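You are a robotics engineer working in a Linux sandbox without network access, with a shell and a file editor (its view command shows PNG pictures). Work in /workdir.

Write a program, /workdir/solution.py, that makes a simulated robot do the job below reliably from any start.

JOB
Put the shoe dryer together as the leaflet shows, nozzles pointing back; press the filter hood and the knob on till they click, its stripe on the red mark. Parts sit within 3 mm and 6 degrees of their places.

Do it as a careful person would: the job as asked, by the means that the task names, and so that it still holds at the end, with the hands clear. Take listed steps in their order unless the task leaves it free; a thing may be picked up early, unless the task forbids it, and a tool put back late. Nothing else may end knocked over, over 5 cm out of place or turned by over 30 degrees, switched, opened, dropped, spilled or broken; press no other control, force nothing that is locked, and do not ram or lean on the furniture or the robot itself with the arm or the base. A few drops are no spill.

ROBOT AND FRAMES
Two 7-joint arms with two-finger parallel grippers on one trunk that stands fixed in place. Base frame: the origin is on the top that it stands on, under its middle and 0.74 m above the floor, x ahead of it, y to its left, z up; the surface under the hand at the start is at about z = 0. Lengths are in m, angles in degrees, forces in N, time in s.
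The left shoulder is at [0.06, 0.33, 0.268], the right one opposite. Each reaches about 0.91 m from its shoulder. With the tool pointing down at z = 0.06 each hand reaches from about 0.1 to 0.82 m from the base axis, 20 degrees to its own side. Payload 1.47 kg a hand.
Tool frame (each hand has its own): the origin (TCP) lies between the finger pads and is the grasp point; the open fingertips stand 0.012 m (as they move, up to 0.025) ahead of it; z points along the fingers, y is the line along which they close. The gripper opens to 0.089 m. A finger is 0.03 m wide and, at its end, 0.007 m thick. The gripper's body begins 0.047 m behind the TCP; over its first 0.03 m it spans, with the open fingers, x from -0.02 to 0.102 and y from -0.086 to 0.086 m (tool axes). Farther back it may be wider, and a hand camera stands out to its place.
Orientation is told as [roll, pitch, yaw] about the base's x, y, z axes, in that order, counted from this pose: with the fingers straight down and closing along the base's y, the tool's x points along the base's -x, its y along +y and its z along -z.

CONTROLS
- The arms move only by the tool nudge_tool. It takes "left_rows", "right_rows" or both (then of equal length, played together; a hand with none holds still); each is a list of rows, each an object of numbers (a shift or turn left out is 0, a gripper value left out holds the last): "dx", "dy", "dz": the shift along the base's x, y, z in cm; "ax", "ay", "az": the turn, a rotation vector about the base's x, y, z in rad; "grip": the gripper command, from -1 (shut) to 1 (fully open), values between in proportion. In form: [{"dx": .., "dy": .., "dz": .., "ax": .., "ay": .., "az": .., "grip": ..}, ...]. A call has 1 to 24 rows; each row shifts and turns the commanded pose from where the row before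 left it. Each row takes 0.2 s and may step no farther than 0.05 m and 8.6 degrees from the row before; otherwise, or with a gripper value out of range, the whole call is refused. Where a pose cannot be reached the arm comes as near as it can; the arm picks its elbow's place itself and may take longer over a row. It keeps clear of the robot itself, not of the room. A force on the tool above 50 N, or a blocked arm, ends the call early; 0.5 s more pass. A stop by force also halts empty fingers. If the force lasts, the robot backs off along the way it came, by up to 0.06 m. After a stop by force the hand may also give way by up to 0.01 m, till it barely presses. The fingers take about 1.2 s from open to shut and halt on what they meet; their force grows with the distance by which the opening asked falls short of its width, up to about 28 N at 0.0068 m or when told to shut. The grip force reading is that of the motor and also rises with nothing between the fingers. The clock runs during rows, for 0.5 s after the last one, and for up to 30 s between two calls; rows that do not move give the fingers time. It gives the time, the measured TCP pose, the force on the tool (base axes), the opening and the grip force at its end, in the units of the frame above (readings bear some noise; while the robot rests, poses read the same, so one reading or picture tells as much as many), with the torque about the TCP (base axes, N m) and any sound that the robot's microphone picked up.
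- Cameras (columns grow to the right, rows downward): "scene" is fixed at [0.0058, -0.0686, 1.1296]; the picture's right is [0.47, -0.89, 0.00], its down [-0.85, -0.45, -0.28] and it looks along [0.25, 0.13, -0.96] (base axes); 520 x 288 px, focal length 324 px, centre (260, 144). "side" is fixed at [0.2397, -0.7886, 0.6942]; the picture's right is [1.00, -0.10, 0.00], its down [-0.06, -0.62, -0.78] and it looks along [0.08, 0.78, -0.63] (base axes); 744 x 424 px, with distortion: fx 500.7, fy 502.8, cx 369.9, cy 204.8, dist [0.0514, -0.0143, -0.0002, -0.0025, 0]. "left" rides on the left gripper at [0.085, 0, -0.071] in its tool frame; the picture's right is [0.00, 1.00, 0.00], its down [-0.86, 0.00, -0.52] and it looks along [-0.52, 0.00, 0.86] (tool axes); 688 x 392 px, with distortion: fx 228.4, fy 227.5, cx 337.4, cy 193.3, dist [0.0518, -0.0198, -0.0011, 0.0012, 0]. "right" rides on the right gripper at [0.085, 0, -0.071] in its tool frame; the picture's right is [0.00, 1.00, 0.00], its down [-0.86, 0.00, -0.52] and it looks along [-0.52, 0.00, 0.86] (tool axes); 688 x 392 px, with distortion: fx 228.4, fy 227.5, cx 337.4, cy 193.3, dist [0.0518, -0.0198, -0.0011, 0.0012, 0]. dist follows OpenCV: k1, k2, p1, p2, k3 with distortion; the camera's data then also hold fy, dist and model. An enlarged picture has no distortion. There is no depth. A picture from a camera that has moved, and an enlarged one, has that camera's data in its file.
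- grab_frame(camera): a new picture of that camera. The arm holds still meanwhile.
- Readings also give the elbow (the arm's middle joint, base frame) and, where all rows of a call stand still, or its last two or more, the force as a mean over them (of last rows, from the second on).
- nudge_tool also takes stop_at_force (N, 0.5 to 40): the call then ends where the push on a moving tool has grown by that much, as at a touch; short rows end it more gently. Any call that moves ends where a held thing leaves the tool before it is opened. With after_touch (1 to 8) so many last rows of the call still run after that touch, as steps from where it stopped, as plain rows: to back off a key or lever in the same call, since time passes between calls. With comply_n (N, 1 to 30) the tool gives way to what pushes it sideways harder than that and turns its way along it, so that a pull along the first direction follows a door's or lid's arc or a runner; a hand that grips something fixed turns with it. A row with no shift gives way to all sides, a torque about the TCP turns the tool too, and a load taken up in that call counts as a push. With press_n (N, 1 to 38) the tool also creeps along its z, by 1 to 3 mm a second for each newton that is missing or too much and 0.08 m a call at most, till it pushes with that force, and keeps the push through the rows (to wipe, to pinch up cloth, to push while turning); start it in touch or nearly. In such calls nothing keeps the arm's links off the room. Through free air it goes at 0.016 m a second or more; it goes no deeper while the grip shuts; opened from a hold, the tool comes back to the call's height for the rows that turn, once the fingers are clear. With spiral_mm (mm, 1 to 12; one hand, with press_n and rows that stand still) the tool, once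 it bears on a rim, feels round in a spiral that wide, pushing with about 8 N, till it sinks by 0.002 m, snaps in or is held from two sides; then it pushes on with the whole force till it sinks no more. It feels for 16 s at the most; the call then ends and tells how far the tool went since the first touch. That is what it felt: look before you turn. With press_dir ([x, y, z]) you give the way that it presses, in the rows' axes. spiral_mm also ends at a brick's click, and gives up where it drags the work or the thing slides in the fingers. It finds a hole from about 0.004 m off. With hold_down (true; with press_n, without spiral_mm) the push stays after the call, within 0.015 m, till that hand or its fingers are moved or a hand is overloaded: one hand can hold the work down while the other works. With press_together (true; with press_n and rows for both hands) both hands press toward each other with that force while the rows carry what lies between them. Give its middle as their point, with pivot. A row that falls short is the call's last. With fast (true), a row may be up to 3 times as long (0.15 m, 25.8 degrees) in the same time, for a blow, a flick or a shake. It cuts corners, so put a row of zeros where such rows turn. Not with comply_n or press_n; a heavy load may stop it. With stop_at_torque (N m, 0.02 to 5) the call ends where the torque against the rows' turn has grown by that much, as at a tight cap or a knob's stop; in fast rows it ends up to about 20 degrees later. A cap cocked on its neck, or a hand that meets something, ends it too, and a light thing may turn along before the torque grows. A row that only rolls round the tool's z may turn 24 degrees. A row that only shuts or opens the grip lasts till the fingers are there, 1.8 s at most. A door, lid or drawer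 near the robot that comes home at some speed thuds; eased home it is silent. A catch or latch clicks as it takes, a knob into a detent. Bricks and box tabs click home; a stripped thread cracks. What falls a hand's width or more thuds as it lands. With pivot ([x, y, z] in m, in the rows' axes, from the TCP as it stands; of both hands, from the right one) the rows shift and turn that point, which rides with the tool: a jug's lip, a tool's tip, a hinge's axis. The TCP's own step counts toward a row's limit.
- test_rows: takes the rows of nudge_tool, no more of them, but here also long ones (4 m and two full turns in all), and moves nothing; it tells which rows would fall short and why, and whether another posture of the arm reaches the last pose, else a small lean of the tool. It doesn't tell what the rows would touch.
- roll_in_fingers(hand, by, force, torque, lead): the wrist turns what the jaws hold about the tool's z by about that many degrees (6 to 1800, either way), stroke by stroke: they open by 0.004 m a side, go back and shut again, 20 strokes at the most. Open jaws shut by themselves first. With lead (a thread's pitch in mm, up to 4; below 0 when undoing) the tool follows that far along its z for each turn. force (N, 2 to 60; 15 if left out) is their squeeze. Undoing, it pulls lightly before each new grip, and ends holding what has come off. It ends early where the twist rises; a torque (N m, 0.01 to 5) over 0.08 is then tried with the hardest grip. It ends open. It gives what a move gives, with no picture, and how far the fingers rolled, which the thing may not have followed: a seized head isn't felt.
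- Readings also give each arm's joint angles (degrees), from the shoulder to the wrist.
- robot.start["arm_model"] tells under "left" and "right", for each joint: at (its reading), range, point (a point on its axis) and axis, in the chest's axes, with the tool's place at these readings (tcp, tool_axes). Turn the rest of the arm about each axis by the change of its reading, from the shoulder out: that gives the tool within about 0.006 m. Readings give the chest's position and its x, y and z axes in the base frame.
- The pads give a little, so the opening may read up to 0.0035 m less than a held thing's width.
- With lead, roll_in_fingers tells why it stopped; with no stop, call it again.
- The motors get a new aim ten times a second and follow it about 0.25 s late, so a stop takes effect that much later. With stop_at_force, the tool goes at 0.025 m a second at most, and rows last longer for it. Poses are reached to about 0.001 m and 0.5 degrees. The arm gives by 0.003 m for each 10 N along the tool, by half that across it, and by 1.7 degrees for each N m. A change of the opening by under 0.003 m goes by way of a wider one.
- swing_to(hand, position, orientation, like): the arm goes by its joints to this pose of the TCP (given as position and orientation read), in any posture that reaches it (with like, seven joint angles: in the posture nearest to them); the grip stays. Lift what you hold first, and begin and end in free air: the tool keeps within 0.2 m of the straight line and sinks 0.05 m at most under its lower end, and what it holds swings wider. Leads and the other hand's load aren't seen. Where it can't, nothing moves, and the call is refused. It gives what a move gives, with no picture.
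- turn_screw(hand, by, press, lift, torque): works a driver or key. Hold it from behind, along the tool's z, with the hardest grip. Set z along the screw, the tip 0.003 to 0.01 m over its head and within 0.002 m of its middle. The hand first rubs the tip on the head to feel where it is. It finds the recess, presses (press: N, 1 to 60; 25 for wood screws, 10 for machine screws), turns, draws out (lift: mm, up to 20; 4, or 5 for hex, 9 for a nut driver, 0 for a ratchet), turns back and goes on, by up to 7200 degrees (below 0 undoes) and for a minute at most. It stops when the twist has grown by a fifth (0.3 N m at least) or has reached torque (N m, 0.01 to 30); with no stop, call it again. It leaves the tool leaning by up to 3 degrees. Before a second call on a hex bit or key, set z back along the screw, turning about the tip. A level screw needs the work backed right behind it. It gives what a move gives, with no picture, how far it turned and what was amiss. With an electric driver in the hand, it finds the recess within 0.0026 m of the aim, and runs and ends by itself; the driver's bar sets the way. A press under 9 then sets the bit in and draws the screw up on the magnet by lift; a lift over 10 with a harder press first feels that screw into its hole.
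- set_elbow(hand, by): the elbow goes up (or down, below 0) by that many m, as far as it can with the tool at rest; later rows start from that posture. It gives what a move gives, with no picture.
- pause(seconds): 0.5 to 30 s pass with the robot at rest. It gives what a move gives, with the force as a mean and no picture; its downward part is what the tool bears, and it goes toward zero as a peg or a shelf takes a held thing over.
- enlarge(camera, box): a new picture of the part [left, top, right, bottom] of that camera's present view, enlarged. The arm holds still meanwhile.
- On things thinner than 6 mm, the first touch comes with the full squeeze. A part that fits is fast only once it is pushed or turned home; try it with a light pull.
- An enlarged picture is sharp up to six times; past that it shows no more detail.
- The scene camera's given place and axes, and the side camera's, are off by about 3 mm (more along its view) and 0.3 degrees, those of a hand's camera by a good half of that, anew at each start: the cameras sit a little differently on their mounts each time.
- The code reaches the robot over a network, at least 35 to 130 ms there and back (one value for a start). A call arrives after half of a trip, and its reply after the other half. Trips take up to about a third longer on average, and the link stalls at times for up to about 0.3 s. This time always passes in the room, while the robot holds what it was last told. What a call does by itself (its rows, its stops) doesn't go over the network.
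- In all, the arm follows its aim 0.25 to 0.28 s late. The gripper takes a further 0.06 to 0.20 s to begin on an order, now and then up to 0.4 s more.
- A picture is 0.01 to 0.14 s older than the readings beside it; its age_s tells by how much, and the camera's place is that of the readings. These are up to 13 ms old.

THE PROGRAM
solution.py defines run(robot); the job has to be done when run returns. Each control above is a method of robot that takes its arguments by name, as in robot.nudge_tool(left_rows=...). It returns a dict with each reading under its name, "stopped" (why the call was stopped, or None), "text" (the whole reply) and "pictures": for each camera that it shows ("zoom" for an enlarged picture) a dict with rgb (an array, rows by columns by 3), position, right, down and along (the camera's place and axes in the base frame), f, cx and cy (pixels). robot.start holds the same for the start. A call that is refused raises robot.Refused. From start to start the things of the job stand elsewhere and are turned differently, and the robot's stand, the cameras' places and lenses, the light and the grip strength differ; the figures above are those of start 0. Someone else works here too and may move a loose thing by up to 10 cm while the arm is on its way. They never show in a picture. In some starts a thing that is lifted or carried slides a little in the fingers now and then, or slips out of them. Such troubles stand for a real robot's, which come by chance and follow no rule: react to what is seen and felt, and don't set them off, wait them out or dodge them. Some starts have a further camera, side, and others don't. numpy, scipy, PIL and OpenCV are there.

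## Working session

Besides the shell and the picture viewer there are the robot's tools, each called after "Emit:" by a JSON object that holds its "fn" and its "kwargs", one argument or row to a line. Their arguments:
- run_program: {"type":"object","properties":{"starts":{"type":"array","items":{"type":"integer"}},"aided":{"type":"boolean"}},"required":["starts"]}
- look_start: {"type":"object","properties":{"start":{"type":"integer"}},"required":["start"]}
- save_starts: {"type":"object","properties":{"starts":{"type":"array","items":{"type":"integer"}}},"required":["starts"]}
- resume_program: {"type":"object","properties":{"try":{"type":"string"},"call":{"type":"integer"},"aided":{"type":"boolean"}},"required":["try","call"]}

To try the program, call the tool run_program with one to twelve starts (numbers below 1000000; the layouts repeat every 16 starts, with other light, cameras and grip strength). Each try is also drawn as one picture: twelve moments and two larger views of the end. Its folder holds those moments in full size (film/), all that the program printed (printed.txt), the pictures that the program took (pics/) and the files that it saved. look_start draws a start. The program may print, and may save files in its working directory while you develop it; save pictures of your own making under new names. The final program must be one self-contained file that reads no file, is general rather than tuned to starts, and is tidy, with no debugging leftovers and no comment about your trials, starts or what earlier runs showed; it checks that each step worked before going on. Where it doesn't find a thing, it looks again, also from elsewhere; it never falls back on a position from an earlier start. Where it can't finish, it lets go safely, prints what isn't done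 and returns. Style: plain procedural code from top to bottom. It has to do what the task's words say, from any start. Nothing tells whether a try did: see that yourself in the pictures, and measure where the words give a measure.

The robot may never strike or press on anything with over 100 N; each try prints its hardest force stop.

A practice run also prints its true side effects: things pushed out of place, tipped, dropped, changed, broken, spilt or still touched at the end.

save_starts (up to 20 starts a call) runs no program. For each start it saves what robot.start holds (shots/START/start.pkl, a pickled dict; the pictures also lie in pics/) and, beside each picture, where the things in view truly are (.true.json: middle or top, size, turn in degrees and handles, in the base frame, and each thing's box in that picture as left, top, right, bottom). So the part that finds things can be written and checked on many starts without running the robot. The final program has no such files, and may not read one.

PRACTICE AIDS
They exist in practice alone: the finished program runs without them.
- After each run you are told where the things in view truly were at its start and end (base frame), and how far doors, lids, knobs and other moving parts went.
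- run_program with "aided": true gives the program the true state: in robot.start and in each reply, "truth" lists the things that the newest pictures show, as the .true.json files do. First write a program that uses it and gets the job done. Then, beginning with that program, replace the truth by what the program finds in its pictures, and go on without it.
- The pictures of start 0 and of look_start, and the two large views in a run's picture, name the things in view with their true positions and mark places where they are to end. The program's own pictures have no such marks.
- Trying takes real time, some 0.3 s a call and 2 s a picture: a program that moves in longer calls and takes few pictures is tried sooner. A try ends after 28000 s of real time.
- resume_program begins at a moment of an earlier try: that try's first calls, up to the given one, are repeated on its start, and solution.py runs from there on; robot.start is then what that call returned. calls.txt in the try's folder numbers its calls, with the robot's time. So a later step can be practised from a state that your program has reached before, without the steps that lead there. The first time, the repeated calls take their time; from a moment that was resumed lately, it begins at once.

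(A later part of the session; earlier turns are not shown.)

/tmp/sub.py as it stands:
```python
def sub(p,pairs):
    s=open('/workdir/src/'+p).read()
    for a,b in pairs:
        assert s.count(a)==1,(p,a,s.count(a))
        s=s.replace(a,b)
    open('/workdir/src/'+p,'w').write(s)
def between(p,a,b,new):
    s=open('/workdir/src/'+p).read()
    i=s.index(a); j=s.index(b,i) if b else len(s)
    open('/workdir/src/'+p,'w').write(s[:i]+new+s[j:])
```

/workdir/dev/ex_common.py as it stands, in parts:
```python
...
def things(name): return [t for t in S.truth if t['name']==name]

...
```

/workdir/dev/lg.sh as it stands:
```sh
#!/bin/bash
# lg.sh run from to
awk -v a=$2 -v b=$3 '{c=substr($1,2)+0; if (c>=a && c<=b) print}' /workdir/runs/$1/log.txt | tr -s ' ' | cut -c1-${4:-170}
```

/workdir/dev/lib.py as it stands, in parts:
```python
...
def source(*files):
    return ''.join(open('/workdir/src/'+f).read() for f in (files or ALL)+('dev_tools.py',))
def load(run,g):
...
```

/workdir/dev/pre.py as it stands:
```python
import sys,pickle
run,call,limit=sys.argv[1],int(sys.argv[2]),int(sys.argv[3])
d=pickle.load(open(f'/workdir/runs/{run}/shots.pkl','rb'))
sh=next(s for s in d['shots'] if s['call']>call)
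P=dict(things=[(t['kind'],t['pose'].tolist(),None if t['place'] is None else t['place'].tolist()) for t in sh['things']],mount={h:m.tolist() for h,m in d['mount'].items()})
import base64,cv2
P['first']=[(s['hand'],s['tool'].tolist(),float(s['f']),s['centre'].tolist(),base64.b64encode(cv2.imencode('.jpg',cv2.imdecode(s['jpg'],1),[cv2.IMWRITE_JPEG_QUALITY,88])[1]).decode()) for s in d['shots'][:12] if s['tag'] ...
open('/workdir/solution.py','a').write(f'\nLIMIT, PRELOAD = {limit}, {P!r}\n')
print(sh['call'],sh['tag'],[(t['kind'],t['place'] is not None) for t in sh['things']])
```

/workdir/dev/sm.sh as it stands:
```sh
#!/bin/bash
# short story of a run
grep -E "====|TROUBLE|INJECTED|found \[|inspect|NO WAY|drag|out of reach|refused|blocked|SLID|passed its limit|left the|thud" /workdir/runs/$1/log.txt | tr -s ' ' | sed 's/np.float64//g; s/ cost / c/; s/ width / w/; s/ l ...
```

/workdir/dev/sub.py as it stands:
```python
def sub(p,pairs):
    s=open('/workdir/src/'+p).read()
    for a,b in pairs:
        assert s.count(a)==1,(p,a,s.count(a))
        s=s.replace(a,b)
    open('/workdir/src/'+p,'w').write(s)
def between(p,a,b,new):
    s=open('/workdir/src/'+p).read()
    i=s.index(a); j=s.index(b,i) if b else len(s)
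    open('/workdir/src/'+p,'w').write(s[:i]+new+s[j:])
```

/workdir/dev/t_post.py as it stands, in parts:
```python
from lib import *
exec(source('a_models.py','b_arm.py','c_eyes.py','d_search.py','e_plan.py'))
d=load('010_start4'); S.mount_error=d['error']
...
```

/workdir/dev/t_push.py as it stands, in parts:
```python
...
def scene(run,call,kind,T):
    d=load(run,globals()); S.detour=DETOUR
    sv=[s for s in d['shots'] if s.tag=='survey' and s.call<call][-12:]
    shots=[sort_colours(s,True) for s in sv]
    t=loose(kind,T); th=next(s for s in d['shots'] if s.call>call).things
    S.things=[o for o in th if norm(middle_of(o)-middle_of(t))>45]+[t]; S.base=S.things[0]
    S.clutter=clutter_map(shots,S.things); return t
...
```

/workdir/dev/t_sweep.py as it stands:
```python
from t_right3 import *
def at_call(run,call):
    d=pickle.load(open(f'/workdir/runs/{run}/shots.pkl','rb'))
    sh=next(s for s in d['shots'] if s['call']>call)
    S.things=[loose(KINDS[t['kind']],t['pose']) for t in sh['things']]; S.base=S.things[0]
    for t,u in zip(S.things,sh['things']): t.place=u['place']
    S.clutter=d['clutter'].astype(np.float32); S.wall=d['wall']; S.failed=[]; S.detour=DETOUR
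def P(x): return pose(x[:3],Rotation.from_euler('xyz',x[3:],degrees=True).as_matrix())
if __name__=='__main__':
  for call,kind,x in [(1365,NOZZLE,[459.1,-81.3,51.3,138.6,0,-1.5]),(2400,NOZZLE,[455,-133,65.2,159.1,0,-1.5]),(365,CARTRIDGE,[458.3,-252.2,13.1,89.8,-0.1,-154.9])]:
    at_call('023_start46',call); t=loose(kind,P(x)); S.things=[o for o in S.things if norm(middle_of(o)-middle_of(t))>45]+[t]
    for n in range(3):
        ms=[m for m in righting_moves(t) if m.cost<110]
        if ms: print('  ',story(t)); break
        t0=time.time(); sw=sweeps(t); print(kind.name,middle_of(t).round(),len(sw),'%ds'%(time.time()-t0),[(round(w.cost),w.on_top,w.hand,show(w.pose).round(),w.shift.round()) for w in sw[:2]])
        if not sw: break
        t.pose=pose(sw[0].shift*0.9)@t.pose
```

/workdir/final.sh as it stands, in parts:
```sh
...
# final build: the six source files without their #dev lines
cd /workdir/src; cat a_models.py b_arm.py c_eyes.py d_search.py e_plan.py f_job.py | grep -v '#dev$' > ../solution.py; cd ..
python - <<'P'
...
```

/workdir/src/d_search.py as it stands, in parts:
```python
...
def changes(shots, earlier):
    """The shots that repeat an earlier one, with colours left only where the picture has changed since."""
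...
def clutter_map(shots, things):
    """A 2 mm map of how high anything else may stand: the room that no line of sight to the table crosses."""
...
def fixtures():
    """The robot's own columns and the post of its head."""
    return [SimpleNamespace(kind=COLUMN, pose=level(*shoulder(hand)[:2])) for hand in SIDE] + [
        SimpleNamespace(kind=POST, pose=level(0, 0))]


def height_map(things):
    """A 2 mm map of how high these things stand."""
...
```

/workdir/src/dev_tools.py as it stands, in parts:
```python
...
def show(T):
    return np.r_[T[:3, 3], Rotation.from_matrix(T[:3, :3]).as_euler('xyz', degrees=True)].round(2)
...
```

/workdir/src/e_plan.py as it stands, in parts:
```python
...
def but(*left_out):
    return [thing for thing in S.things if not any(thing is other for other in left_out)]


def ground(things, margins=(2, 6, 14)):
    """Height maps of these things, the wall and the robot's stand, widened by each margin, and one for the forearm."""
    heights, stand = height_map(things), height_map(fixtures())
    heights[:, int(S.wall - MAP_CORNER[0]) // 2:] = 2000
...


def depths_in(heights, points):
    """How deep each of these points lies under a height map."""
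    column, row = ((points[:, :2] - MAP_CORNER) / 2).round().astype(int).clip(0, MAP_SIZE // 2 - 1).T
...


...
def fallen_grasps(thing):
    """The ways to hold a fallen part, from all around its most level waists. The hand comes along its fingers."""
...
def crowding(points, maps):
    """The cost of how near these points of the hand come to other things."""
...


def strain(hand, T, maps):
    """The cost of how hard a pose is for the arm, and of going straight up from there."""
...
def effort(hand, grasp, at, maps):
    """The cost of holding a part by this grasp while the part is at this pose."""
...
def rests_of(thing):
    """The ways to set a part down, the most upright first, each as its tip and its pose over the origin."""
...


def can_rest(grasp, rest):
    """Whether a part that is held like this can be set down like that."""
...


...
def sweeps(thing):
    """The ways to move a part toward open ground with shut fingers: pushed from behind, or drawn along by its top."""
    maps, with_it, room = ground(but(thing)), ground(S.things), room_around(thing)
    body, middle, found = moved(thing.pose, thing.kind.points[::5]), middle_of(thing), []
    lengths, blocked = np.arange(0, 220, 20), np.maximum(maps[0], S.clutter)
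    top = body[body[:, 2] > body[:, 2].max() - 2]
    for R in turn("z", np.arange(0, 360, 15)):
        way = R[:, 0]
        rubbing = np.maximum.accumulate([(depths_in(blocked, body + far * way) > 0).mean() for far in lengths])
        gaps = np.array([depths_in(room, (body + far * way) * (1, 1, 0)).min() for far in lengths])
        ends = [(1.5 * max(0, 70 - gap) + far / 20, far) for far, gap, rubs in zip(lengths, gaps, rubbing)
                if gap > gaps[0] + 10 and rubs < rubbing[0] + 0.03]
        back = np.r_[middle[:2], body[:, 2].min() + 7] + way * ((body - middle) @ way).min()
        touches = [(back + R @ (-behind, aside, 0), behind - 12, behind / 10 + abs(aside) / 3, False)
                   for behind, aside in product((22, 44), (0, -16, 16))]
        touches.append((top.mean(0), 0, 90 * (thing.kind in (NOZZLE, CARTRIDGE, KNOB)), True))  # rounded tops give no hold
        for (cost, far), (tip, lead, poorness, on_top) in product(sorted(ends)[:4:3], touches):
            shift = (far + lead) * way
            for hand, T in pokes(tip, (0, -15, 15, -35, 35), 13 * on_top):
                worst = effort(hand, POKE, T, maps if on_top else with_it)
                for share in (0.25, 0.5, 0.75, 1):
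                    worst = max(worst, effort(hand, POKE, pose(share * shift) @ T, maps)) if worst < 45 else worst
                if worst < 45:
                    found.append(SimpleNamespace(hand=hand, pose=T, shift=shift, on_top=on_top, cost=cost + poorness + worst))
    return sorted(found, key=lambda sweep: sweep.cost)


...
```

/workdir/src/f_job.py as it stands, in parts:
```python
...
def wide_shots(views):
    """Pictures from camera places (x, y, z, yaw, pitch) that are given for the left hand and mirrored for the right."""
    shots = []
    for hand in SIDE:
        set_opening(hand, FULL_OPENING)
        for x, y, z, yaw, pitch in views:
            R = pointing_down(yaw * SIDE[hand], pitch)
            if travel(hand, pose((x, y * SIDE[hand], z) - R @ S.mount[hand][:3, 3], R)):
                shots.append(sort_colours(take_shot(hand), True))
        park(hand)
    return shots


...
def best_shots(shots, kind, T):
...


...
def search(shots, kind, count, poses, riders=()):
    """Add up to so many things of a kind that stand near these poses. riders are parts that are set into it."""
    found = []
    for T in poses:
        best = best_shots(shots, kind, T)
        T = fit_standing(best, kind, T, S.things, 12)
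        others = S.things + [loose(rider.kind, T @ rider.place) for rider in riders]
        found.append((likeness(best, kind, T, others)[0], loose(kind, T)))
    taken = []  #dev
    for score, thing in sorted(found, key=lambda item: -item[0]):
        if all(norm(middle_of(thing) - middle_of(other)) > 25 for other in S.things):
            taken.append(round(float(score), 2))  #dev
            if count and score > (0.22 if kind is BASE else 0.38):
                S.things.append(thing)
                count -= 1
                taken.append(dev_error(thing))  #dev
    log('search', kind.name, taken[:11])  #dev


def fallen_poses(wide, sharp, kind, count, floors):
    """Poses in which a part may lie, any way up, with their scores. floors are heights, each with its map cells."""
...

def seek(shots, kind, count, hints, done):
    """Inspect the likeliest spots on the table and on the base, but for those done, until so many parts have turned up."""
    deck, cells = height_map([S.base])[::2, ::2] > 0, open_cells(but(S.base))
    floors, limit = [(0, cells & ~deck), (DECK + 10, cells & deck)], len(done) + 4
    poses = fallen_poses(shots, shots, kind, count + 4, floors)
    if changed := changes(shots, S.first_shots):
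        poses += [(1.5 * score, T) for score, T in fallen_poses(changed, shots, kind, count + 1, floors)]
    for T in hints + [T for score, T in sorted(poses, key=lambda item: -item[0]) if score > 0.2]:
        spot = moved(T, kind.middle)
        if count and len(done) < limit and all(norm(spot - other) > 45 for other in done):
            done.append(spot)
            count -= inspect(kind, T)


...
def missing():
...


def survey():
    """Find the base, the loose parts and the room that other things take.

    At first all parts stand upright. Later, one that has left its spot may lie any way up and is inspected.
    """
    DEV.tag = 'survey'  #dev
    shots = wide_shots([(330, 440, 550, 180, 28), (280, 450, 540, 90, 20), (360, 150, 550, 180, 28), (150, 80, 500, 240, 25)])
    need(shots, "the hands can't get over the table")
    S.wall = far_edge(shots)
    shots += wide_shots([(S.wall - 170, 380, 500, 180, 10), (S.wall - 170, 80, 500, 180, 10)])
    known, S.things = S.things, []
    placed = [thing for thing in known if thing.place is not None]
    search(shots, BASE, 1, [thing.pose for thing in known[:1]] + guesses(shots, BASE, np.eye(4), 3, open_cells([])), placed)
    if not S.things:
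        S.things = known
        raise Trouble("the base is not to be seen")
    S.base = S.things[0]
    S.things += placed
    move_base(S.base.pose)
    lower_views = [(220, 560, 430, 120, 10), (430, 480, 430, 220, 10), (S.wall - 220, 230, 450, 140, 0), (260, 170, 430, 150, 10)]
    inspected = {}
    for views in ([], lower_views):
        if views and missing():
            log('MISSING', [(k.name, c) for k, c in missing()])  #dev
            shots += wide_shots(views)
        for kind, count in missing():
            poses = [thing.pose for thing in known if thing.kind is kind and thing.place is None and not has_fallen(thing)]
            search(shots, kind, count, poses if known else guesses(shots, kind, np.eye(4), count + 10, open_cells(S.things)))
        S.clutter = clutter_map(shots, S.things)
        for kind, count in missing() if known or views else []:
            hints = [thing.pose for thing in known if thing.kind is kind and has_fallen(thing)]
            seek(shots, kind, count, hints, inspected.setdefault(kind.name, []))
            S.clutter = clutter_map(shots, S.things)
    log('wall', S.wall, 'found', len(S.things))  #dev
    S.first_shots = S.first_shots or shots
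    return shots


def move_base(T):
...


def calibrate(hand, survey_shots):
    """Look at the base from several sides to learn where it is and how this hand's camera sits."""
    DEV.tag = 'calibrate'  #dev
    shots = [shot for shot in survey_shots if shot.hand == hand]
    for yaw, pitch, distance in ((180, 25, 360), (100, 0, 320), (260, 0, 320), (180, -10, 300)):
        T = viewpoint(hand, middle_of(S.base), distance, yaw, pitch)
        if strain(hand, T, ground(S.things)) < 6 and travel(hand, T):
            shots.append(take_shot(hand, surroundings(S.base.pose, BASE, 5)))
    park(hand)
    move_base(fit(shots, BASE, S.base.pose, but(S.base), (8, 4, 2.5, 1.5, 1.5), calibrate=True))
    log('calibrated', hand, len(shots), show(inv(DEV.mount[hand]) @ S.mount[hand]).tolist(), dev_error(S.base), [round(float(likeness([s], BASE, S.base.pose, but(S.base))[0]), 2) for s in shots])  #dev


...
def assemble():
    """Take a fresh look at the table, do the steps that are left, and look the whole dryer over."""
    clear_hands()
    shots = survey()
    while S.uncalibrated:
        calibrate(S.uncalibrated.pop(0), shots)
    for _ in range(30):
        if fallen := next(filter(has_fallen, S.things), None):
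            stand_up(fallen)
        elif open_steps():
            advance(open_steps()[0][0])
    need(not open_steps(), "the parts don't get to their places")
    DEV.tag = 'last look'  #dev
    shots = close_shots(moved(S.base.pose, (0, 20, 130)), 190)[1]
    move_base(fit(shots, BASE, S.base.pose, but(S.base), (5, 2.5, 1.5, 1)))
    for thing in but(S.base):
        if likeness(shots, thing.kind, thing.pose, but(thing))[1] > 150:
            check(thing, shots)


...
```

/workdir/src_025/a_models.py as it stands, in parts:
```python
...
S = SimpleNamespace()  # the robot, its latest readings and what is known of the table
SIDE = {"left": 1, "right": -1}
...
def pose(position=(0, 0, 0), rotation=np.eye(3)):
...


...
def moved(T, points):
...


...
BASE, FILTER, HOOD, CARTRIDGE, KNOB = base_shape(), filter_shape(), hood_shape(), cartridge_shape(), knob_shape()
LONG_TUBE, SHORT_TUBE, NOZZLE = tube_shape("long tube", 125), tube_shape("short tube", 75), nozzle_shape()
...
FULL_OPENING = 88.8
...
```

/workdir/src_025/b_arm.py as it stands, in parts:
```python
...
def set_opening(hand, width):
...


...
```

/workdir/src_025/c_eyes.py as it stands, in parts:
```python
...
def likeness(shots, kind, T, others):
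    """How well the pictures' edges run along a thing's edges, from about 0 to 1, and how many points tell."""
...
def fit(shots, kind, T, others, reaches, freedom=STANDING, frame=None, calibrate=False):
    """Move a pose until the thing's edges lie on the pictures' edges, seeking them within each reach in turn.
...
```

View /workdir/runs/027_start46/film.png

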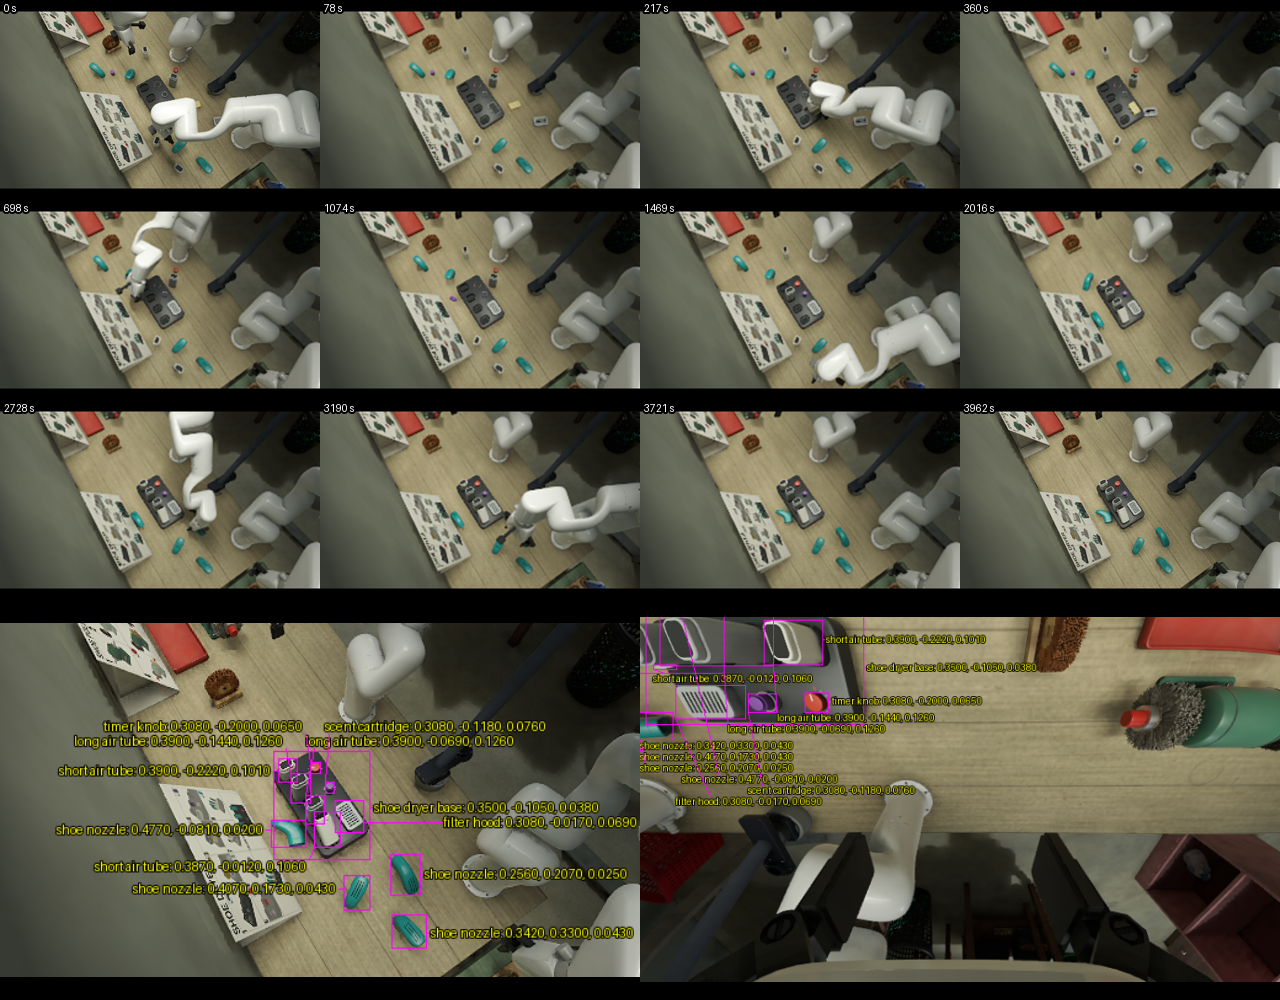

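```bash
cd /workdir; dev/sm.sh 027_start46 215 900 150; grep -A12 " sweep" runs/027_start46/log.txt | tr -s ' ' | cut -c1-190 | grep -v "view " | head -30; echo; dev/sm.sh 023_start46 1000 1300 150
```

```text
[215 2734s] nudge_tool stopped in row 4 (right hand): the held thing left the tool; the commanded pose is now the measured one
[215 2734s] TROUBLE the nozzle slipped from the fingers
[290 2878s] inspect nozzle [518.7 -82.4 24.6] 3 0.87 [(0.87, 59), (0.32, 120), (0.3, 30), (0.26, 148), (0.23, 87)]
[290 2878s] found [ 517.2 -37.8 21.9 -59.8 0.1 -176.2] E(0 0 0|0 tilt60)
[290 2878s] NO WAY to right nozzle [ 517.2 -37.8 21.9 -59.8 0.1 -176.2]
[324 2959s] inspect nozzle [519.9 -83.6 25.2] 3 0.86 [(0.86, 60), (0.31, 120), (0.29, 30), (0.27, 146), (0.22, 87)]
[324 2959s] found [ 517.1 -37.5 21.7 -60.1 0.1 -176.1] E(0 1 0|0 tilt60)
[324 2959s] NO WAY to right nozzle [ 517.1 -37.5 21.7 -60.1 0.1 -176.1]
[361 3045s] inspect nozzle [519.6 -84. 24.8] 3 0.87 [(0.87, 60), (0.33, 120), (0.27, 31), (0.25, 149), (0.24, 87)]
[361 3045s] found [ 517.3 -37.7 21.9 -60.1 0.1 -176.1] E(0 1 0|0 tilt60)
[361 3045s] NO WAY to right nozzle [ 517.3 -37.7 21.9 -60.1 0.1 -176.1]
[398 3132s] inspect nozzle [520.4 -83.8 24.9] 3 0.86 [(0.86, 60), (0.32, 120), (0.26, 147), (0.26, 37), (0.21, 18)]
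[398 3132s] found [ 517.3 -37.5 21.7 -60.1 0.2 -176.1] E(1 1 0|0 tilt60)
[398 3132s] NO WAY to right nozzle [ 517.3 -37.5 21.7 -60.1 0.2 -176.1]
[433 3214s] inspect nozzle [520.6 -84.1 24.7] 3 0.87 [(0.87, 59), (0.31, 120), (0.26, 33), (0.23, 88), (0.23, 149)]
[433 3214s] found [ 517.4 -37.3 21.7 -60. 0.1 -176.2] E(0 1 0|0 tilt60)
[433 3214s] NO WAY to right nozzle [ 517.4 -37.3 21.7 -60. 0.1 -176.2]
[463 3288s] inspect nozzle [485.1 -83.8 24.8] 3 0.82 [(0.82, 90), (0.25, 98), (0.23, 130), (0.22, 129), (0.22, 84)]
[463 3288s] found [473.1 -33.8 18.4 88.5 85.8 -22.5] E(0 1 0|14 tilt89)
[463 3288s] NO WAY to right nozzle [473.1 -33.8 18.4 88.5 85.8 -22.5]
[463 3288s] TROUBLE there is no way to the nozzle
[531 3419s] inspect nozzle [477.4 -80.5 20. ] 3 0.84 [(0.84, 90), (0.25, 98), (0.23, 87), (0.22, 131), (0.22, 83)]
[531 3419s] found [473.1 -33.8 18.9 86.4 86.2 -24.5] E(0 0 0|11 tilt89)
[531 3419s] NO WAY to right nozzle [473.1 -33.8 18.9 86.4 86.2 -24.5]
[531 3419s] TROUBLE there is no way to the nozzle
[599 3547s] inspect nozzle [477.5 -80.6 20.4] 3 0.76 [(0.76, 90), (0.25, 98), (0.22, 130), (0.21, 85), (0.2, 125)]
[599 3547s] found [473.1 -33.7 18.9 89.6 86. -21.2] E(0 1 0|15 tilt89)
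[599 3547s] NO WAY to right nozzle [473.1 -33.7 18.9 89.6 86. -21.2]
[599 3547s] TROUBLE there is no way to the nozzle
[667 3680s] inspect nozzle [477.5 -80.4 20.4] 3 0.76 [(0.76, 90), (0.25, 98), (0.24, 86), (0.22, 130), (0.21, 127)]
[667 3680s] found [473.3 -33.6 18.7 88.5 86.1 -22.4] E(1 1 0|14 tilt89)
[667 3680s] NO WAY to right nozzle [473.3 -33.6 18.7 88.5 86.1 -22.4]
[667 3680s] TROUBLE there is no way to the nozzle
[735 3816s] inspect nozzle [477.6 -80.3 20.2] 3 0.76 [(0.76, 90), (0.25, 98), (0.22, 130), (0.22, 83), (0.21, 126)]
[735 3816s] found [472.9 -33.6 19.4 90.5 86.1 -20.4] E(0 1 1|16 tilt89)
[735 3816s] NO WAY to right nozzle [472.9 -33.6 19.4 90.5 86.1 -20.4]
[735 3816s] TROUBLE there is no way to the nozzle
[804 3950s] inspect nozzle [477.2 -80.3 20.8] 3 0.83 [(0.83, 90), (0.26, 98), (0.24, 90), (0.23, 130), (0.22, 85)]
[804 3950s] found [473.2 -33.5 18.6 85.7 86.2 -25.3] E(0 1 0|11 tilt89)
[804 3950s] NO WAY to right nozzle [473.2 -33.5 18.6 85.7 86.2 -25.3]
[804 3950s] TROUBLE there is no way to the nozzle
[294 2906s] sweep 134.27 False left [ -49.7 -185.5 0. ] [531.4 18.7 31.9 180. 0. -0. ]
[295 2909s] travel left h 238 stops 2 hit 0 [35. 18. -2. 92. 1. 70. 33.]
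[301 2924s] nudge_tool stopped in row 2 (left hand): touch
[303 2929s] travel left h 262 stops 1 hit 0 [ 44. 19. 2. 91. -18. 57. 54.]
[308 2934s] travel left h 266 stops 2 hit 0 [-20. -40. -5. 119. -3. 101. -24.]
[313 2942s] travel right h 220 stops 1 hit 0 [ 18. -16. -3. 137. 10. 51. 129.]
[318 2949s] travel right h 271 stops 1 hit 0 [ 28. 9. 7. 99. 4. 72. -87.]
[324 2959s] inspect nozzle [519.9 -83.6 25.2] 3 0.86 [(0.86, 60), (0.31, 120), (0.29, 30), (0.27, 146), (0.22, 87)]
[324 2959s] found [ 517.1 -37.5 21.7 -60.1 0.1 -176.1] E(0 1 0|0 tilt60)
[324 2959s] NO WAY to right nozzle [ 517.1 -37.5 21.7 -60.1 0.1 -176.1]
[326 2959s] sweep 133.24 False right [ -49.7 -185.5 0. ] [531.4 25.2 34.2 165. 0. 0. ]
[327 2984s] travel right h 287 stops 1 hit 0 [ 41. 35. 2. 58. -12. 97. 42.]
[332 3001s] nudge_tool stopped in row 2 (right hand): touch
[333 3003s] travel right h 262 stops 2 hit 0 [-20. -40. -5. 119. -3. 101. -24.]
[339 3013s] travel left h 265 stops 2 hit 0 [ 45. 19. 2. 91. -18. 57. 54.]
[345 3019s] travel left h 265 stops 2 hit 0 [-20. -40. -5. 119. -3. 101. -24.]
[350 3029s] travel right h 220 stops 1 hit 0 [ 18. -16. -3. 138. 10. 51. 129.]
[355 3035s] travel right h 270 stops 1 hit 0 [ 27. 9. 7. 100. 4. 71. -87.]
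[361 3045s] inspect nozzle [519.6 -84. 24.8] 3 0.87 [(0.87, 60), (0.33, 120), (0.27, 31), (0.25, 149), (0.24, 87)]
[361 3045s] found [ 517.3 -37.7 21.9 -60.1 0.1 -176.1] E(0 1 0|0 tilt60)
--
[363 3045s] sweep 134.27 False right [ -49.7 -185.5 0. ] [531.6 18.7 31.4 180. 0. -0. ]
[364 3070s] travel right h 287 stops 1 hit 0 [38. 22. -2. 78. 1. 80. 36.]
[369 3088s] nudge_tool stopped in row 2 (right hand): touch
[370 3089s] travel right h 238 stops 2 hit 0 [-20. -40. -5. 119. -3. 101. -24.]
[376 3099s] travel left h 266 stops 2 hit 0 [ 44. 19. 2. 91. -18. 57. 54.]
[382 3106s] travel left h 266 stops 2 hit 0 [-20. -40. -5. 119. -3. 101. -24.]
[387 3115s] travel right h 220 stops 1 hit 0 [ 18. -16. -3. 137. 10. 51. 129.]
[392 3122s] travel right h 270 stops 1 hit 0 [ 27. 9. 7. 99. 4. 71. -87.]
[398 3132s] inspect nozzle [520.4 -83.8 24.9] 3 0.86 [(0.86, 60), (0.32, 120), (0.26, 147), (0.26, 37), (0.21, 18)]

[1000 1808s] inspect short tube [246. 150. 44.4] 3 0.75 [(0.75, 0), (0.75, 0), (0.43, 179), (0.43, 179), (0.15, 84)]
[1000 1808s] found [246.6 150.7 0. 0. 0. 150.8] E(0 0 -1|1)
[1002 1808s] ==== short tube left c0.64 l0 w48 [246.6 150.7] 
[1032 1858s] ==== nozzle left c0.3 l0 w40 [419.3 180. ] 
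[1064 1913s] ==== nozzle right c0.04 l0 w40 [ 531.8 -502.7] 
[1079 1943s] INJECTED SLIP nozzle 155.5 8
[1079 1943s] TROUBLE the nozzle slipped from the fingers
[1149 2066s] inspect nozzle [ 447.2 -305. 32.5] 3 0.85 [(0.85, 153), (0.41, 115), (0.22, 22), (0.22, 45), (0.19, 38)]
[1149 2066s] found [ 478.3 -287.2 63.6 157.4 15. -47.6] E(0 0 2|0 tilt153)
[1169 2106s] inspect nozzle [ 390.3 -410.9 27. ] 3 0.9 [(0.9, 60), (0.3, 149), (0.28, 122), (0.22, 80), (0.2, 103)]
[1169 2106s] found [ 360.5 -443.8 22.4 -60.1 0.3 -39.5] E(-1 -1 0|0 tilt60)
[1171 2106s] ==== nozzle right c49.75 l(270, -135, 5) w40 VIA [ 478.3 -287.2] [ 566.1 -486.3 49.6 136. 0. -150. ]
[1189 2146s] held 0.35 0.4 0.49 SLID [-6.3 0.2 3.5 -0. -0. -0.3] 38.4 E(0 0 1|0 tilt135)
[1216 2187s] inspect nozzle [ 544. -448. 33.7] 3 0.84 [(0.84, 138), (0.42, 134), (0.26, 58), (0.22, 49), (0.2, 10)]
[1216 2187s] found [ 564.7 -485.4 51.4 138.9 0.1 -150.2] E(0 -1 1|0 tilt138)
[1218 2187s] ==== nozzle right c4.65 l(90, -30, 0) w40 VIA [ 360.5 -443.8] [ 358.8 -390. 0. 0. 0. 90. ]
[1268 2276s] inspect nozzle [ 338. -390. 42.1] 3 0.92 [(0.92, 0), (0.31, 18), (0.2, 133), (0.19, 7), (0.18, 2)]
[1268 2276s] found [ 359.2 -390.1 0. 0. 0. 89.7] E(0 0 -1|0)
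[1270 2276s] ==== nozzle right c39.05 l(90, 90, 21) w40 VIA [ 564.7 -485.4] [402.9 172. 12.3 30. 0. 90. ]
[1285 2311s] swing_to heard: thud | stopped (right hand): the held thing left the tool; the commanded pose is now the measured one
[1291 2333s] TROUBLE the nozzle slipped from the fingers
```

```bash
cd /workdir; dev/lg.sh 023_start46 1270 1291 170; cd dev; cat > t_push2.py <<'E'
from t_push import *
for call,x in ((292,[517.2,-37.8,21.9,-59.8,0.1,-176.2]),(535,[473.1,-33.8,18.9,86.4,86.2,-24.5])):
  t=scene('027_start46',call,NOZZLE,P(x))
  im=np.dstack([S.clutter.clip(0,255),(height_map(S.things+fixtures())>0)*(80+height_map(S.things).clip(0,175)),0*S.clutter]).astype(np.uint8)
  cv2.imwrite(f'/tmp/m{call}.png',cv2.resize(np.rot90(im)[:, ::-1][150:380,350:620].copy(),None,fx=2,fy=2))
  maps=ground(but(t)); holds=[(h,g) for g in fallen_grasps(t) for h in SIDE]
  start=np.array([effort(*h,t.pose,maps) for h in holds]); print(len(holds),np.isfinite(start).sum())
  for j in start.argsort()[:12:2]:
    h,g=holds[j]; A=t.pose@g.pose; pts=moved(A,g.points); dp=depths_in(S.clutter,pts)
    print(h,g.lean,g.width,round(start[j]),show(A).round(),'crowd %.0f strain %.0f'%(crowding(pts,maps),strain(h,A,maps)),pts[dp.argmax()].round(),dp.max().round(),[tip for tip,r in rests_of(t) if can_rest(g,r)])
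E
python t_push2.py; python -c "
import cv2,numpy as np
cv2.imwrite('/tmp/m.png',np.hstack([cv2.imread(f'/tmp/m{c}.png') for c in (292,535)]))"
```

```text
[1270 2276s] ==== nozzle right cost 39.05 lean (90, 90, 21) width 40 final False [ 564.7 -485.4] [402.9 172. 12.3 30. 0. 90. ]
[1271 2284s] travel right h 212 stops 1 hit 0 [ 16. -8. -10. 139. -68. 49. -66.]
[1276 2294s] look 0.12 [ 0.3 -0.7] 0.8 224 roomy True E(1 -1 1|0 tilt138)
[1282 2304s] closed 40.7 27.1 [ 0.1 -0.2 -0.2 0. -0. 0. ] 0.64 E(1 -1 1|0 tilt138)
[1283 2305s] travel right h 447 stops 2 hit 194 [141. 29. -86. 95. -28. 54. 75.]
[1285 2311s] swing_to heard: thud | stopped (right hand): the held thing left the tool; the commanded pose is now the measured one
[1286 2313s] travel right h 420 stops 2 hit 63 [142. 33. -89. 99. -24. 50. 75.]
[1291 2333s] TROUBLE the nozzle slipped from the fingers
1352 670
right (270, 60, 4, 0, 23) 37.0 46 [ 519.  -63.   52. -180.   -0.  -86.] crowd 46 strain 0 [582. -44.  83.] 197.0 [0, 60]
left (270, 60, 4, 0, 23) 37.0 46 [ 519.  -63.   52. -180.   -0.  -86.] crowd 46 strain 0 [582. -44.  83.] 197.0 [0, 60]
left (270, 60, 0, 0, 27) 37.0 46 [ 519.  -63.   48. -180.   -0.  -86.] crowd 46 strain 0 [582. -44.  79.] 201.0 [0, 60]
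left (90, -60, 4, 0, 23) 37.0 46 [519. -63.  52. 180.   0.  94.] crowd 46 strain 0 [582. -44.  83.] 197.0 [60]
left (90, -60, 0, 0, 27) 37.0 46 [519. -63.  48. 180.   0.  94.] crowd 46 strain 0 [582. -44.  79.] 201.0 [60]
left (270, 60, 4, 0, 16) 40.0 46 [ 520.  -75.   55. -180.   -0.  -86.] crowd 46 strain 0 [594. -78.  86.] 194.0 [0, 60]
674 0Traceback (most recent call last):
  File "/workdir/dev/t_push2.py", line 10, in <module>
    print(h,g.lean,g.width,round(start[j]),show(A).round(),'crowd %.0f strain %.0f'%(crowding(pts,maps),strain(h,A,maps)),pts[dp.argmax()].round(),dp.max().round(),[tip for tip,r in rests_of(t) if can_rest(g,r)])
                           ~~~~~^^^^^^^^^^
OverflowError: cannot convert float infinity to integer
```

View /tmp/m.png

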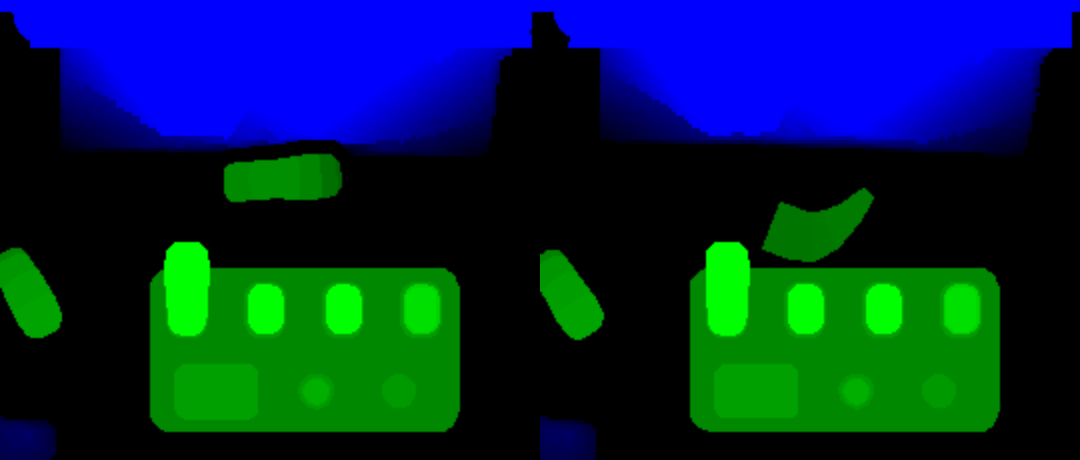

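```bash
cd /workdir; python - <<'E'
import glob,re
n=0
for f in sorted(glob.glob('runs/0[12]*/log.txt')):
    if int(f.split('/')[1][:3])<17: continue
    held=False
    for l in open(f):
        if ' closed ' in l: held=True
        if '   open ' in l or 'TROUBLE' in l: held=False
        m=re.search(r'travel.*hit (-?\d+)',l)
        if m and held:
            n+=1
            if int(m[1])>5: print(f.split('/')[1],re.sub(' +',' ',l.strip())[:100])
print(n)
E
cd dev; cat > t_placed.py <<'E'
from lib import *
exec(source())
def log(*a): pass
for run in ('027_start46','023_start48','023_start45','023_start49','022_start36'):
    d=load(run,globals()); sv=[s for s in d['shots'] if s.tag=='survey']
    groups=[]; 
    for s in sv:
        if groups and s.call-groups[-1][-1].call<14 and len(groups[-1])<12: groups[-1].append(s)
        else: groups.append([s])
    for g in groups[:6]:
        nxt=next((s for s in d['shots'] if s.call>g[-1].call),None)
        if len(g)<12 or not nxt: continue
        S.things=nxt.things; out=[]
        for t in S.things:
            if t.place is not None and t.kind not in (FILTER,HOOD,KNOB):
                b=best_shots(g,t.kind,t.pose); T=fit(b,t.kind,t.pose,but(t),(3,2),(1.5,1.5,0,0,0,3))
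                out.append('%s %.2f/%.2f(%d)'%(t.kind.name[:5],likeness(b,t.kind,t.pose,but(t))[0],*likeness(b,t.kind,T,but(t))))
        if out: print(run,g[0].call,' '.join(out))
E
python t_placed.py
```

```text
019_start12 [847 1493s] travel right h 333 stops 1 hit 600 [125. 1. -39. 111. -33. 119. -36.]
019_start12 [848 1496s] travel right h 420 stops 1 hit 1100 [ 13. -1. 74. 99. -37. 130. -45.]
019_start14 [385 679s] travel right h 357 stops 1 hit 200 [ 58. 1. -23. 98. -8. 126. 168.]
020_start13 [189 345s] travel right h 309 stops 1 hit 400 [ 93. 2. -30. 101. 8. 106. 15.]
020_start8 [304 546s] travel right h 335 stops 1 hit 200 [ 40. 13. 3. 83. 6. 92. -135.]
022_start38 [134 258s] travel left h 332 stops 1 hit 300 [ 61. 13. -6. 84. -17. 107. 141.]
022_start40 [236 418s] travel right h 335 stops 1 hit 200 [ 40. 12. 4. 83. 6. 92. -135.]
023_start46 [969 1755s] travel left h 261 stops 1 hit 200 [ 56. -10. 24. 134. -33. 104. 144.]
023_start46 [1283 2305s] travel right h 447 stops 2 hit 194 [141. 29. -86. 95. -28. 54. 75.]
023_start46 [1286 2313s] travel right h 420 stops 2 hit 63 [142. 33. -89. 99. -24. 50. 75.]
023_start48 [1208 2404s] travel right h 361 stops 2 hit 200 [ 56. -10. -17. 121. -62. 87. -66.]
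023_start49 [280 537s] travel right h 182 stops 1 hit 602 [ 24. -1. 49. 136. 37. 22. -57.]
023_start49 [700 1264s] travel left h 273 stops 1 hit 100 [ 66. -18. 15. 128. -6. 70. 90.]
026_start47 [136 907s] travel left h 331 stops 2 hit 1058 [ 122. 89. -126. 157. 8. 65. 57.]
340
027_start46 7 long  0.28/0.48(914) long  0.68/0.67(795) short 0.73/0.74(543) cartr 0.72/0.72(212) nozzl -0.03/-0.02(1759) short 0.56/0.55(147)
027_start46 222 long  0.25/0.48(913) long  0.73/0.71(752) short 0.76/0.76(535) cartr 0.72/0.73(212) nozzl -0.03/-0.03(1729) short 0.55/0.53(138)
027_start46 470 long  0.25/0.50(915) long  0.72/0.71(762) short 0.72/0.73(535) cartr 0.72/0.73(212) nozzl -0.01/0.01(1765) short 0.55/0.55(142)
027_start46 538 long  0.25/0.51(914) long  0.72/0.72(784) short 0.75/0.76(539) cartr 0.72/0.73(212) nozzl -0.00/0.01(1766) short 0.56/0.56(148)
027_start46 606 long  0.26/0.48(914) long  0.72/0.71(758) short 0.75/0.75(535) cartr 0.71/0.73(212) nozzl -0.00/0.02(1763) short 0.55/0.55(143)
027_start46 674 long  0.26/0.52(914) long  0.70/0.71(774) short 0.74/0.75(537) cartr 0.72/0.73(212) nozzl -0.00/0.01(1768) short 0.56/0.54(142)
023_start48 267 cartr 0.71/0.71(236)
023_start48 474 cartr 0.72/0.72(236)
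023_start48 613 cartr 0.72/0.73(235)
023_start48 744 cartr 0.72/0.72(237)
023_start48 1355 cartr 0.70/0.70(241) long  0.69/0.69(1024) short 0.71/0.72(753) long  0.74/0.73(796)
023_start45 387 long  0.66/0.69(976) short 0.77/0.75(781) short 0.73/0.74(567) cartr 0.72/0.72(230) long  0.70/0.69(695)
023_start49 322 cartr 0.73/0.73(239)
023_start49 455 cartr 0.73/0.73(240)
```

```bash
cd /workdir/dev; cat > /tmp/e.py <<'E'
from sub import *
sub('f_job.py',[("""    move_base(S.base.pose)
    lower_views""","""    move_base(S.base.pose)
    for thing in sorted(placed, key=top_of, reverse=True):  # a falling part may have knocked another one off
        score, count = likeness(best_shots(shots, thing.kind, thing.pose), thing.kind, thing.pose, but(thing))
        log('  placed', thing.kind.name, score, count)  #dev
        if not thing.clicked and count > 150 and score < 0.3:
            S.things, thing.place = but(thing), None
    lower_views""")])
sub('e_plan.py',[("if worst < 45 else worst","if worst < 30 else worst"),("if worst < 45:","if worst < 30:")])
E
PYTHONPATH=. python /tmp/e.py; sed -i "s/for run in (.*):/for run in ('023_start46','023_start47','023_start45','019_start12','019_start14'):/; s/t.kind not in (FILTER,HOOD,KNOB)/t.kind in (FILTER,HOOD,KNOB,NOZZLE)/; s/groups\[:6\]/groups[:4]/" t_placed.py; python t_placed.py & python t_push.py 0; wait
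```

```text
023_start46 148 filte 0.90/0.78(255)
023_start46 279 filte 0.00/0.00(0) filte 0.86/0.89(1796)
023_start46 446 filte 0.00/0.00(0) filte 0.88/0.89(1796)
023_start47 252 filte 0.91/0.91(2034) filte 0.00/0.00(0)
023_start47 340 filte 0.90/0.90(2037) filte 0.00/0.00(0)
023_start47 507 filte 0.90/0.90(2010) filte 0.00/0.00(0)
023_start45 387 filte 0.84/0.84(1796) filte 0.00/0.00(0) knob 0.83/0.83(239)
019_start12 298 filte 0.91/0.91(1752) filte 0.00/0.00(0) knob 0.84/0.85(183)
019_start12 480 filte 0.91/0.91(1751) filte 0.00/0.00(0) knob 0.84/0.84(184)
019_start12 557 filte 0.90/0.91(1751) filte 0.00/0.00(0) knob 0.83/0.84(184)
019_start14 176 filte 0.87/0.89(1798) filte 0.00/0.00(0)
019_start14 426 filte 0.81/0.88(1796) filte 0.00/0.00(0) knob 0.77/0.81(211)
019_start14 557 filte 0.88/0.89(1796) filte 0.00/0.00(0) knob 0.82/0.84(211)
long tube [ 672. -106.   17.] 0 0s []
cartridge [ 450. -234.   13.] 152 6s [(48, False, 'right', array([ 460., -188.,   35.,  180.,  -15.,  180.]), array([  49., -184.,    0.])), (119, True, 'right', array([ 450., -235.,   49.,  180.,    0.,  180.]), array([  90., -156.,    0.]))]
   r57 (89,90,0,0,13) lean 0>0 tilt>90 2s | r10 (89,60,8,0,11) lean 30>60 tilt>0 1s
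```

```bash
cd /workdir/dev; cat > /tmp/e.py <<'E'
from sub import *
sub('f_job.py',[("""        if views and missing():
            log('MISSING', [(k.name, c) for k, c in missing()])  #dev
            shots += wide_shots(views)
""","""        if views and not missing():
            break
        if views: log('MISSING', [(k.name, c) for k, c in missing()])  #dev
        S.shots = shots = shots + wide_shots(views)
"""),
("""            seek(shots, kind, count, hints, inspected.setdefault(kind.name, []))
            S.clutter = clutter_map(shots, S.things)
""","""            seek(kind, count, hints, inspected.setdefault(kind.name, []))
"""),
("def seek(shots, kind, count, hints, done):","def seek(kind, count, hints, done):"),
("fallen_poses(shots, shots, kind, count + 4, floors)","fallen_poses(S.shots, S.shots, kind, count + 4, floors)"),
("changes(shots, S.first_shots)","changes(S.shots, S.first_shots)"),
("fallen_poses(changed, shots, kind","fallen_poses(changed, S.shots, kind"),
("""    S.things.append(thing)
    log('  found',""","""    S.things.append(thing)
    S.clutter = np.minimum(S.clutter, clutter_map(S.shots + wide, S.things))
    log('  found',"""),
("""    S.first_shots = S.first_shots or shots
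    return shots
""","""    S.first_shots = S.first_shots or shots
"""),
("def calibrate(hand, survey_shots):","def calibrate(hand):"),
("for shot in survey_shots if","for shot in S.shots if"),
("    shots = survey()\n","    survey()\n"),
("calibrate(S.uncalibrated.pop(0), shots)","calibrate(S.uncalibrated.pop(0))"),
("""    for hand in SIDE:
        set_opening(hand, FULL_OPENING)
        for x, y, z""","""    for hand in SIDE if views else ():
        set_opening(hand, FULL_OPENING)
        for x, y, z""")])
E
PYTHONPATH=. python /tmp/e.py; cd ..; ./b.sh; sed -n '/^def survey/,/^def move_base/p' src/f_job.py; python dev/pre.py 026_start47 441 700; grep -c . runs/026_start47/calls.txt; sed -n '770,776p' runs/026_start47/calls.txt; grep -n "1475\.\|1474\." runs/026_start47/calls.txt
```

```text
ok 0.27
def survey():
    """Find the base, the loose parts and the room that other things take.

    At first all parts stand upright. Later, one that has left its spot may lie any way up and is inspected.
    """
    DEV.tag = 'survey'  #dev
    shots = wide_shots([(330, 440, 550, 180, 28), (280, 450, 540, 90, 20), (360, 150, 550, 180, 28), (150, 80, 500, 240, 25)])
    need(shots, "the hands can't get over the table")
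    S.wall = far_edge(shots)
    shots += wide_shots([(S.wall - 170, 380, 500, 180, 10), (S.wall - 170, 80, 500, 180, 10)])
    known, S.things = S.things, []
    placed = [thing for thing in known if thing.place is not None]
    search(shots, BASE, 1, [thing.pose for thing in known[:1]] + guesses(shots, BASE, np.eye(4), 3, open_cells([])), placed)
    if not S.things:
        S.things = known
        raise Trouble("the base is not to be seen")
    S.base = S.things[0]
    S.things += placed
    move_base(S.base.pose)
    for thing in sorted(placed, key=top_of, reverse=True):  # a falling part may have knocked another one off
        score, count = likeness(best_shots(shots, thing.kind, thing.pose), thing.kind, thing.pose, but(thing))
        log('  placed', thing.kind.name, score, count)  #dev
        if not thing.clicked and count > 150 and score < 0.3:
            S.things, thing.place = but(thing), None
    lower_views = [(220, 560, 430, 120, 10), (430, 480, 430, 220, 10), (S.wall - 220, 230, 450, 140, 0), (260, 170, 430, 150, 10)]
    inspected = {}
    for views in ([], lower_views):
        if views and not missing():
            break
        if views: log('MISSING', [(k.name, c) for k, c in missing()])  #dev
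        S.shots = shots = shots + wide_shots(views)
        for kind, count in missing():
            poses = [thing.pose for thing in known if thing.kind is kind and thing.place is None and not has_fallen(thing)]
            search(shots, kind, count, poses if known else guesses(shots, kind, np.eye(4), count + 10, open_cells(S.things)))
        S.clutter = clutter_map(shots, S.things)
        for kind, count in missing() if known or views else []:
            hints = [thing.pose for thing in known if thing.kind is kind and has_fallen(thing)]
            seek(kind, count, hints, inspected.setdefault(kind.name, []))
    log('wall', S.wall, 'found', len(S.things))  #dev
    S.first_shots = S.first_shots or shots


def move_base(T):
448 survey [('base', False), ('filter hood', True), ('filter', True), ('cartridge', True), ('long tube', True), ('knob', True), ('nozzle', False), ('nozzle', False), ('nozzle', False), ('nozzle', False), ('short tube', False), ('short tube', False)]
1037
770 1456.5 s nudge_tool
771 1459.4 s nudge_tool
772 1460.2 s swing_to
773 1461.5 s pause
774 1463.2 s nudge_tool
775 1464.7 s swing_to
776 1465.9 s pause
777:777 1474.6 s nudge_tool
```

Emit:
{"fn": "resume_program", "kwargs": {
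  "try": "026_start47",
  "call": 777,
  "aided": true
}}

```text
start 47: the program ran to its end; ended at 2116 s after 355 calls; force stops 0; side effects: none; picture: runs/028_start47/film.png
truly, at the start (base frame, m): shoe dryer base middle [0.35, 0.095, 0.038], turned -90.0 degrees; short air tube middle [0.415, 0.374, 0.045], turned 166.0 degrees; shoe nozzle middle [0.482, 0.234, 0.043], turned -15.0 degrees; long air tube middle [0.486, 0.055, 0.07], turned 74.0 degrees; shoe nozzle middle [0.152, 0.17, 0.043], turned 77.0 degrees; long air tube middle [0.542, -0.166, 0.07], turned 30.0 degrees; shoe nozzle middle [0.152, 0.018, 0.043], turned -66.0 degrees; short air tube middle [0.456, -0.164, 0.045], turned -53.0 degrees; shoe nozzle middle [0.312, -0.181, 0.043], turned 4.0 degrees; air filter middle [0.244, 0.357, 0.01], turned 41.0 degrees; scent cartridge middle [0.405, -0.227, 0.02], turned -137.0 degrees; filter hood middle [0.207, 0.571, 0.013], turned 156.0 degrees; timer knob middle [0.374, -0.287, 0.009], turned 11.0 degrees; leaflet middle [0.638, 0.118, 0.133], turned -88.0 degrees; new brush middle [0.41, -0.415, 0.063], turned 0.0 degrees; wheel cradle middle [0.41, -0.415, 0.013], turned -90.0 degrees
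truly, at the end (base frame, m): shoe dryer base middle [0.35, 0.095, 0.038], turned -90.0 degrees; short air tube middle [0.39, 0.212, 0.101], turned -90.0 degrees; shoe nozzle middle [0.411, 0.134, 0.224], turned -89.0 degrees; long air tube middle [0.39, 0.056, 0.126], turned 90.0 degrees; shoe nozzle middle [0.411, -0.022, 0.174], turned -90.0 degrees; long air tube middle [0.39, 0.134, 0.126], turned -89.0 degrees; shoe nozzle middle [0.411, 0.212, 0.174], turned -90.0 degrees; short air tube middle [0.39, -0.022, 0.101], turned 90.0 degrees; shoe nozzle middle [0.411, 0.056, 0.224], turned -90.0 degrees; scent cartridge middle [0.308, 0.084, 0.076], turned 17.0 degrees; filter hood middle [0.308, 0.183, 0.069], turned -90.0 degrees; timer knob middle [0.308, 0.0, 0.065], turned -90.0 degrees; end cap middle [0.285, -0.56, 0.095], turned 90.0 degrees; shaft spacer middle [0.285, -0.58, 0.095], turned 90.0 degrees; worn brush middle [0.285, -0.606, 0.095], turned -90.0 degrees; new brush middle [0.41, -0.415, 0.063], turned 0.0 degrees
```

```bash
cd /workdir; dev/sm.sh 028_start47 0 900 150; grep -A6 " sweep" runs/028_start47/log.txt | tr -s ' ' | cut -c1-190
```

```text
[73 1619s] inspect long tube [ 328.6 -376.9 22.2] 3 0.71 [(0.71, 89), (0.47, 89), (0.25, 81), (0.25, 94), (0.25, 88)]
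[73 1619s] found [ 273.1 -419.8 16.9 -84.3 -89.4 -57.5] E(0 0 0|81 tilt90)
[75 1619s] ==== long tube right c20.87 l(180, -30, 15, -4, 11) w48 VIA [ 273.1 -419.8] [ 546. -270. 0. 0. 0. 60.]
[117 1708s] inspect long tube [ 546. -270. 69.4] 3 0.74 [(0.74, 0), (0.74, 0), (0.49, 179), (0.49, 179), (0.13, 86)]
[117 1708s] found [ 547.1 -269.2 0. 0. 0. 60.5] E(0 0 -1|1)
[119 1708s] ==== long tube right c0.66 l0 w34 [ 547.1 -269.2] 
[135 1748s] held 0.38 0.66 0.61 SLID [-0.1 -0. 6.4 0. -0. -0. ] 34.1 E(-1 0 0|-1)
[148 1764s] ==== short tube right c0.41 l0 w48 [ 455.4 -163.7] 
[179 1822s] ==== short tube left c0.33 l0 w48 [414.1 374.1] 
[195 1848s] held 0.07 0.66 0.6 SLID [-0.6 -0. 33.5 -0. -0.6 0. ] 42.1 E(0 -1 0|1 tilt1)
[208 1862s] ==== nozzle left c3.64 l0 w40 [133.4 9.4] 
[238 1915s] ==== nozzle left c2.09 l-10 w40 [172.2 164.7] 
[269 1965s] ==== nozzle left c0.04 l0 w40 [509.8 483.7] 
[286 2008s] held 0.45 0.48 0.52 SLID [-1.9 0. 2. -0. -3.1 0.5] 40.3 E(1 0 0|0 tilt3)
[301 2030s] ==== nozzle right c3.54 l-10 w40 [ 313.3 -201.2] 
```

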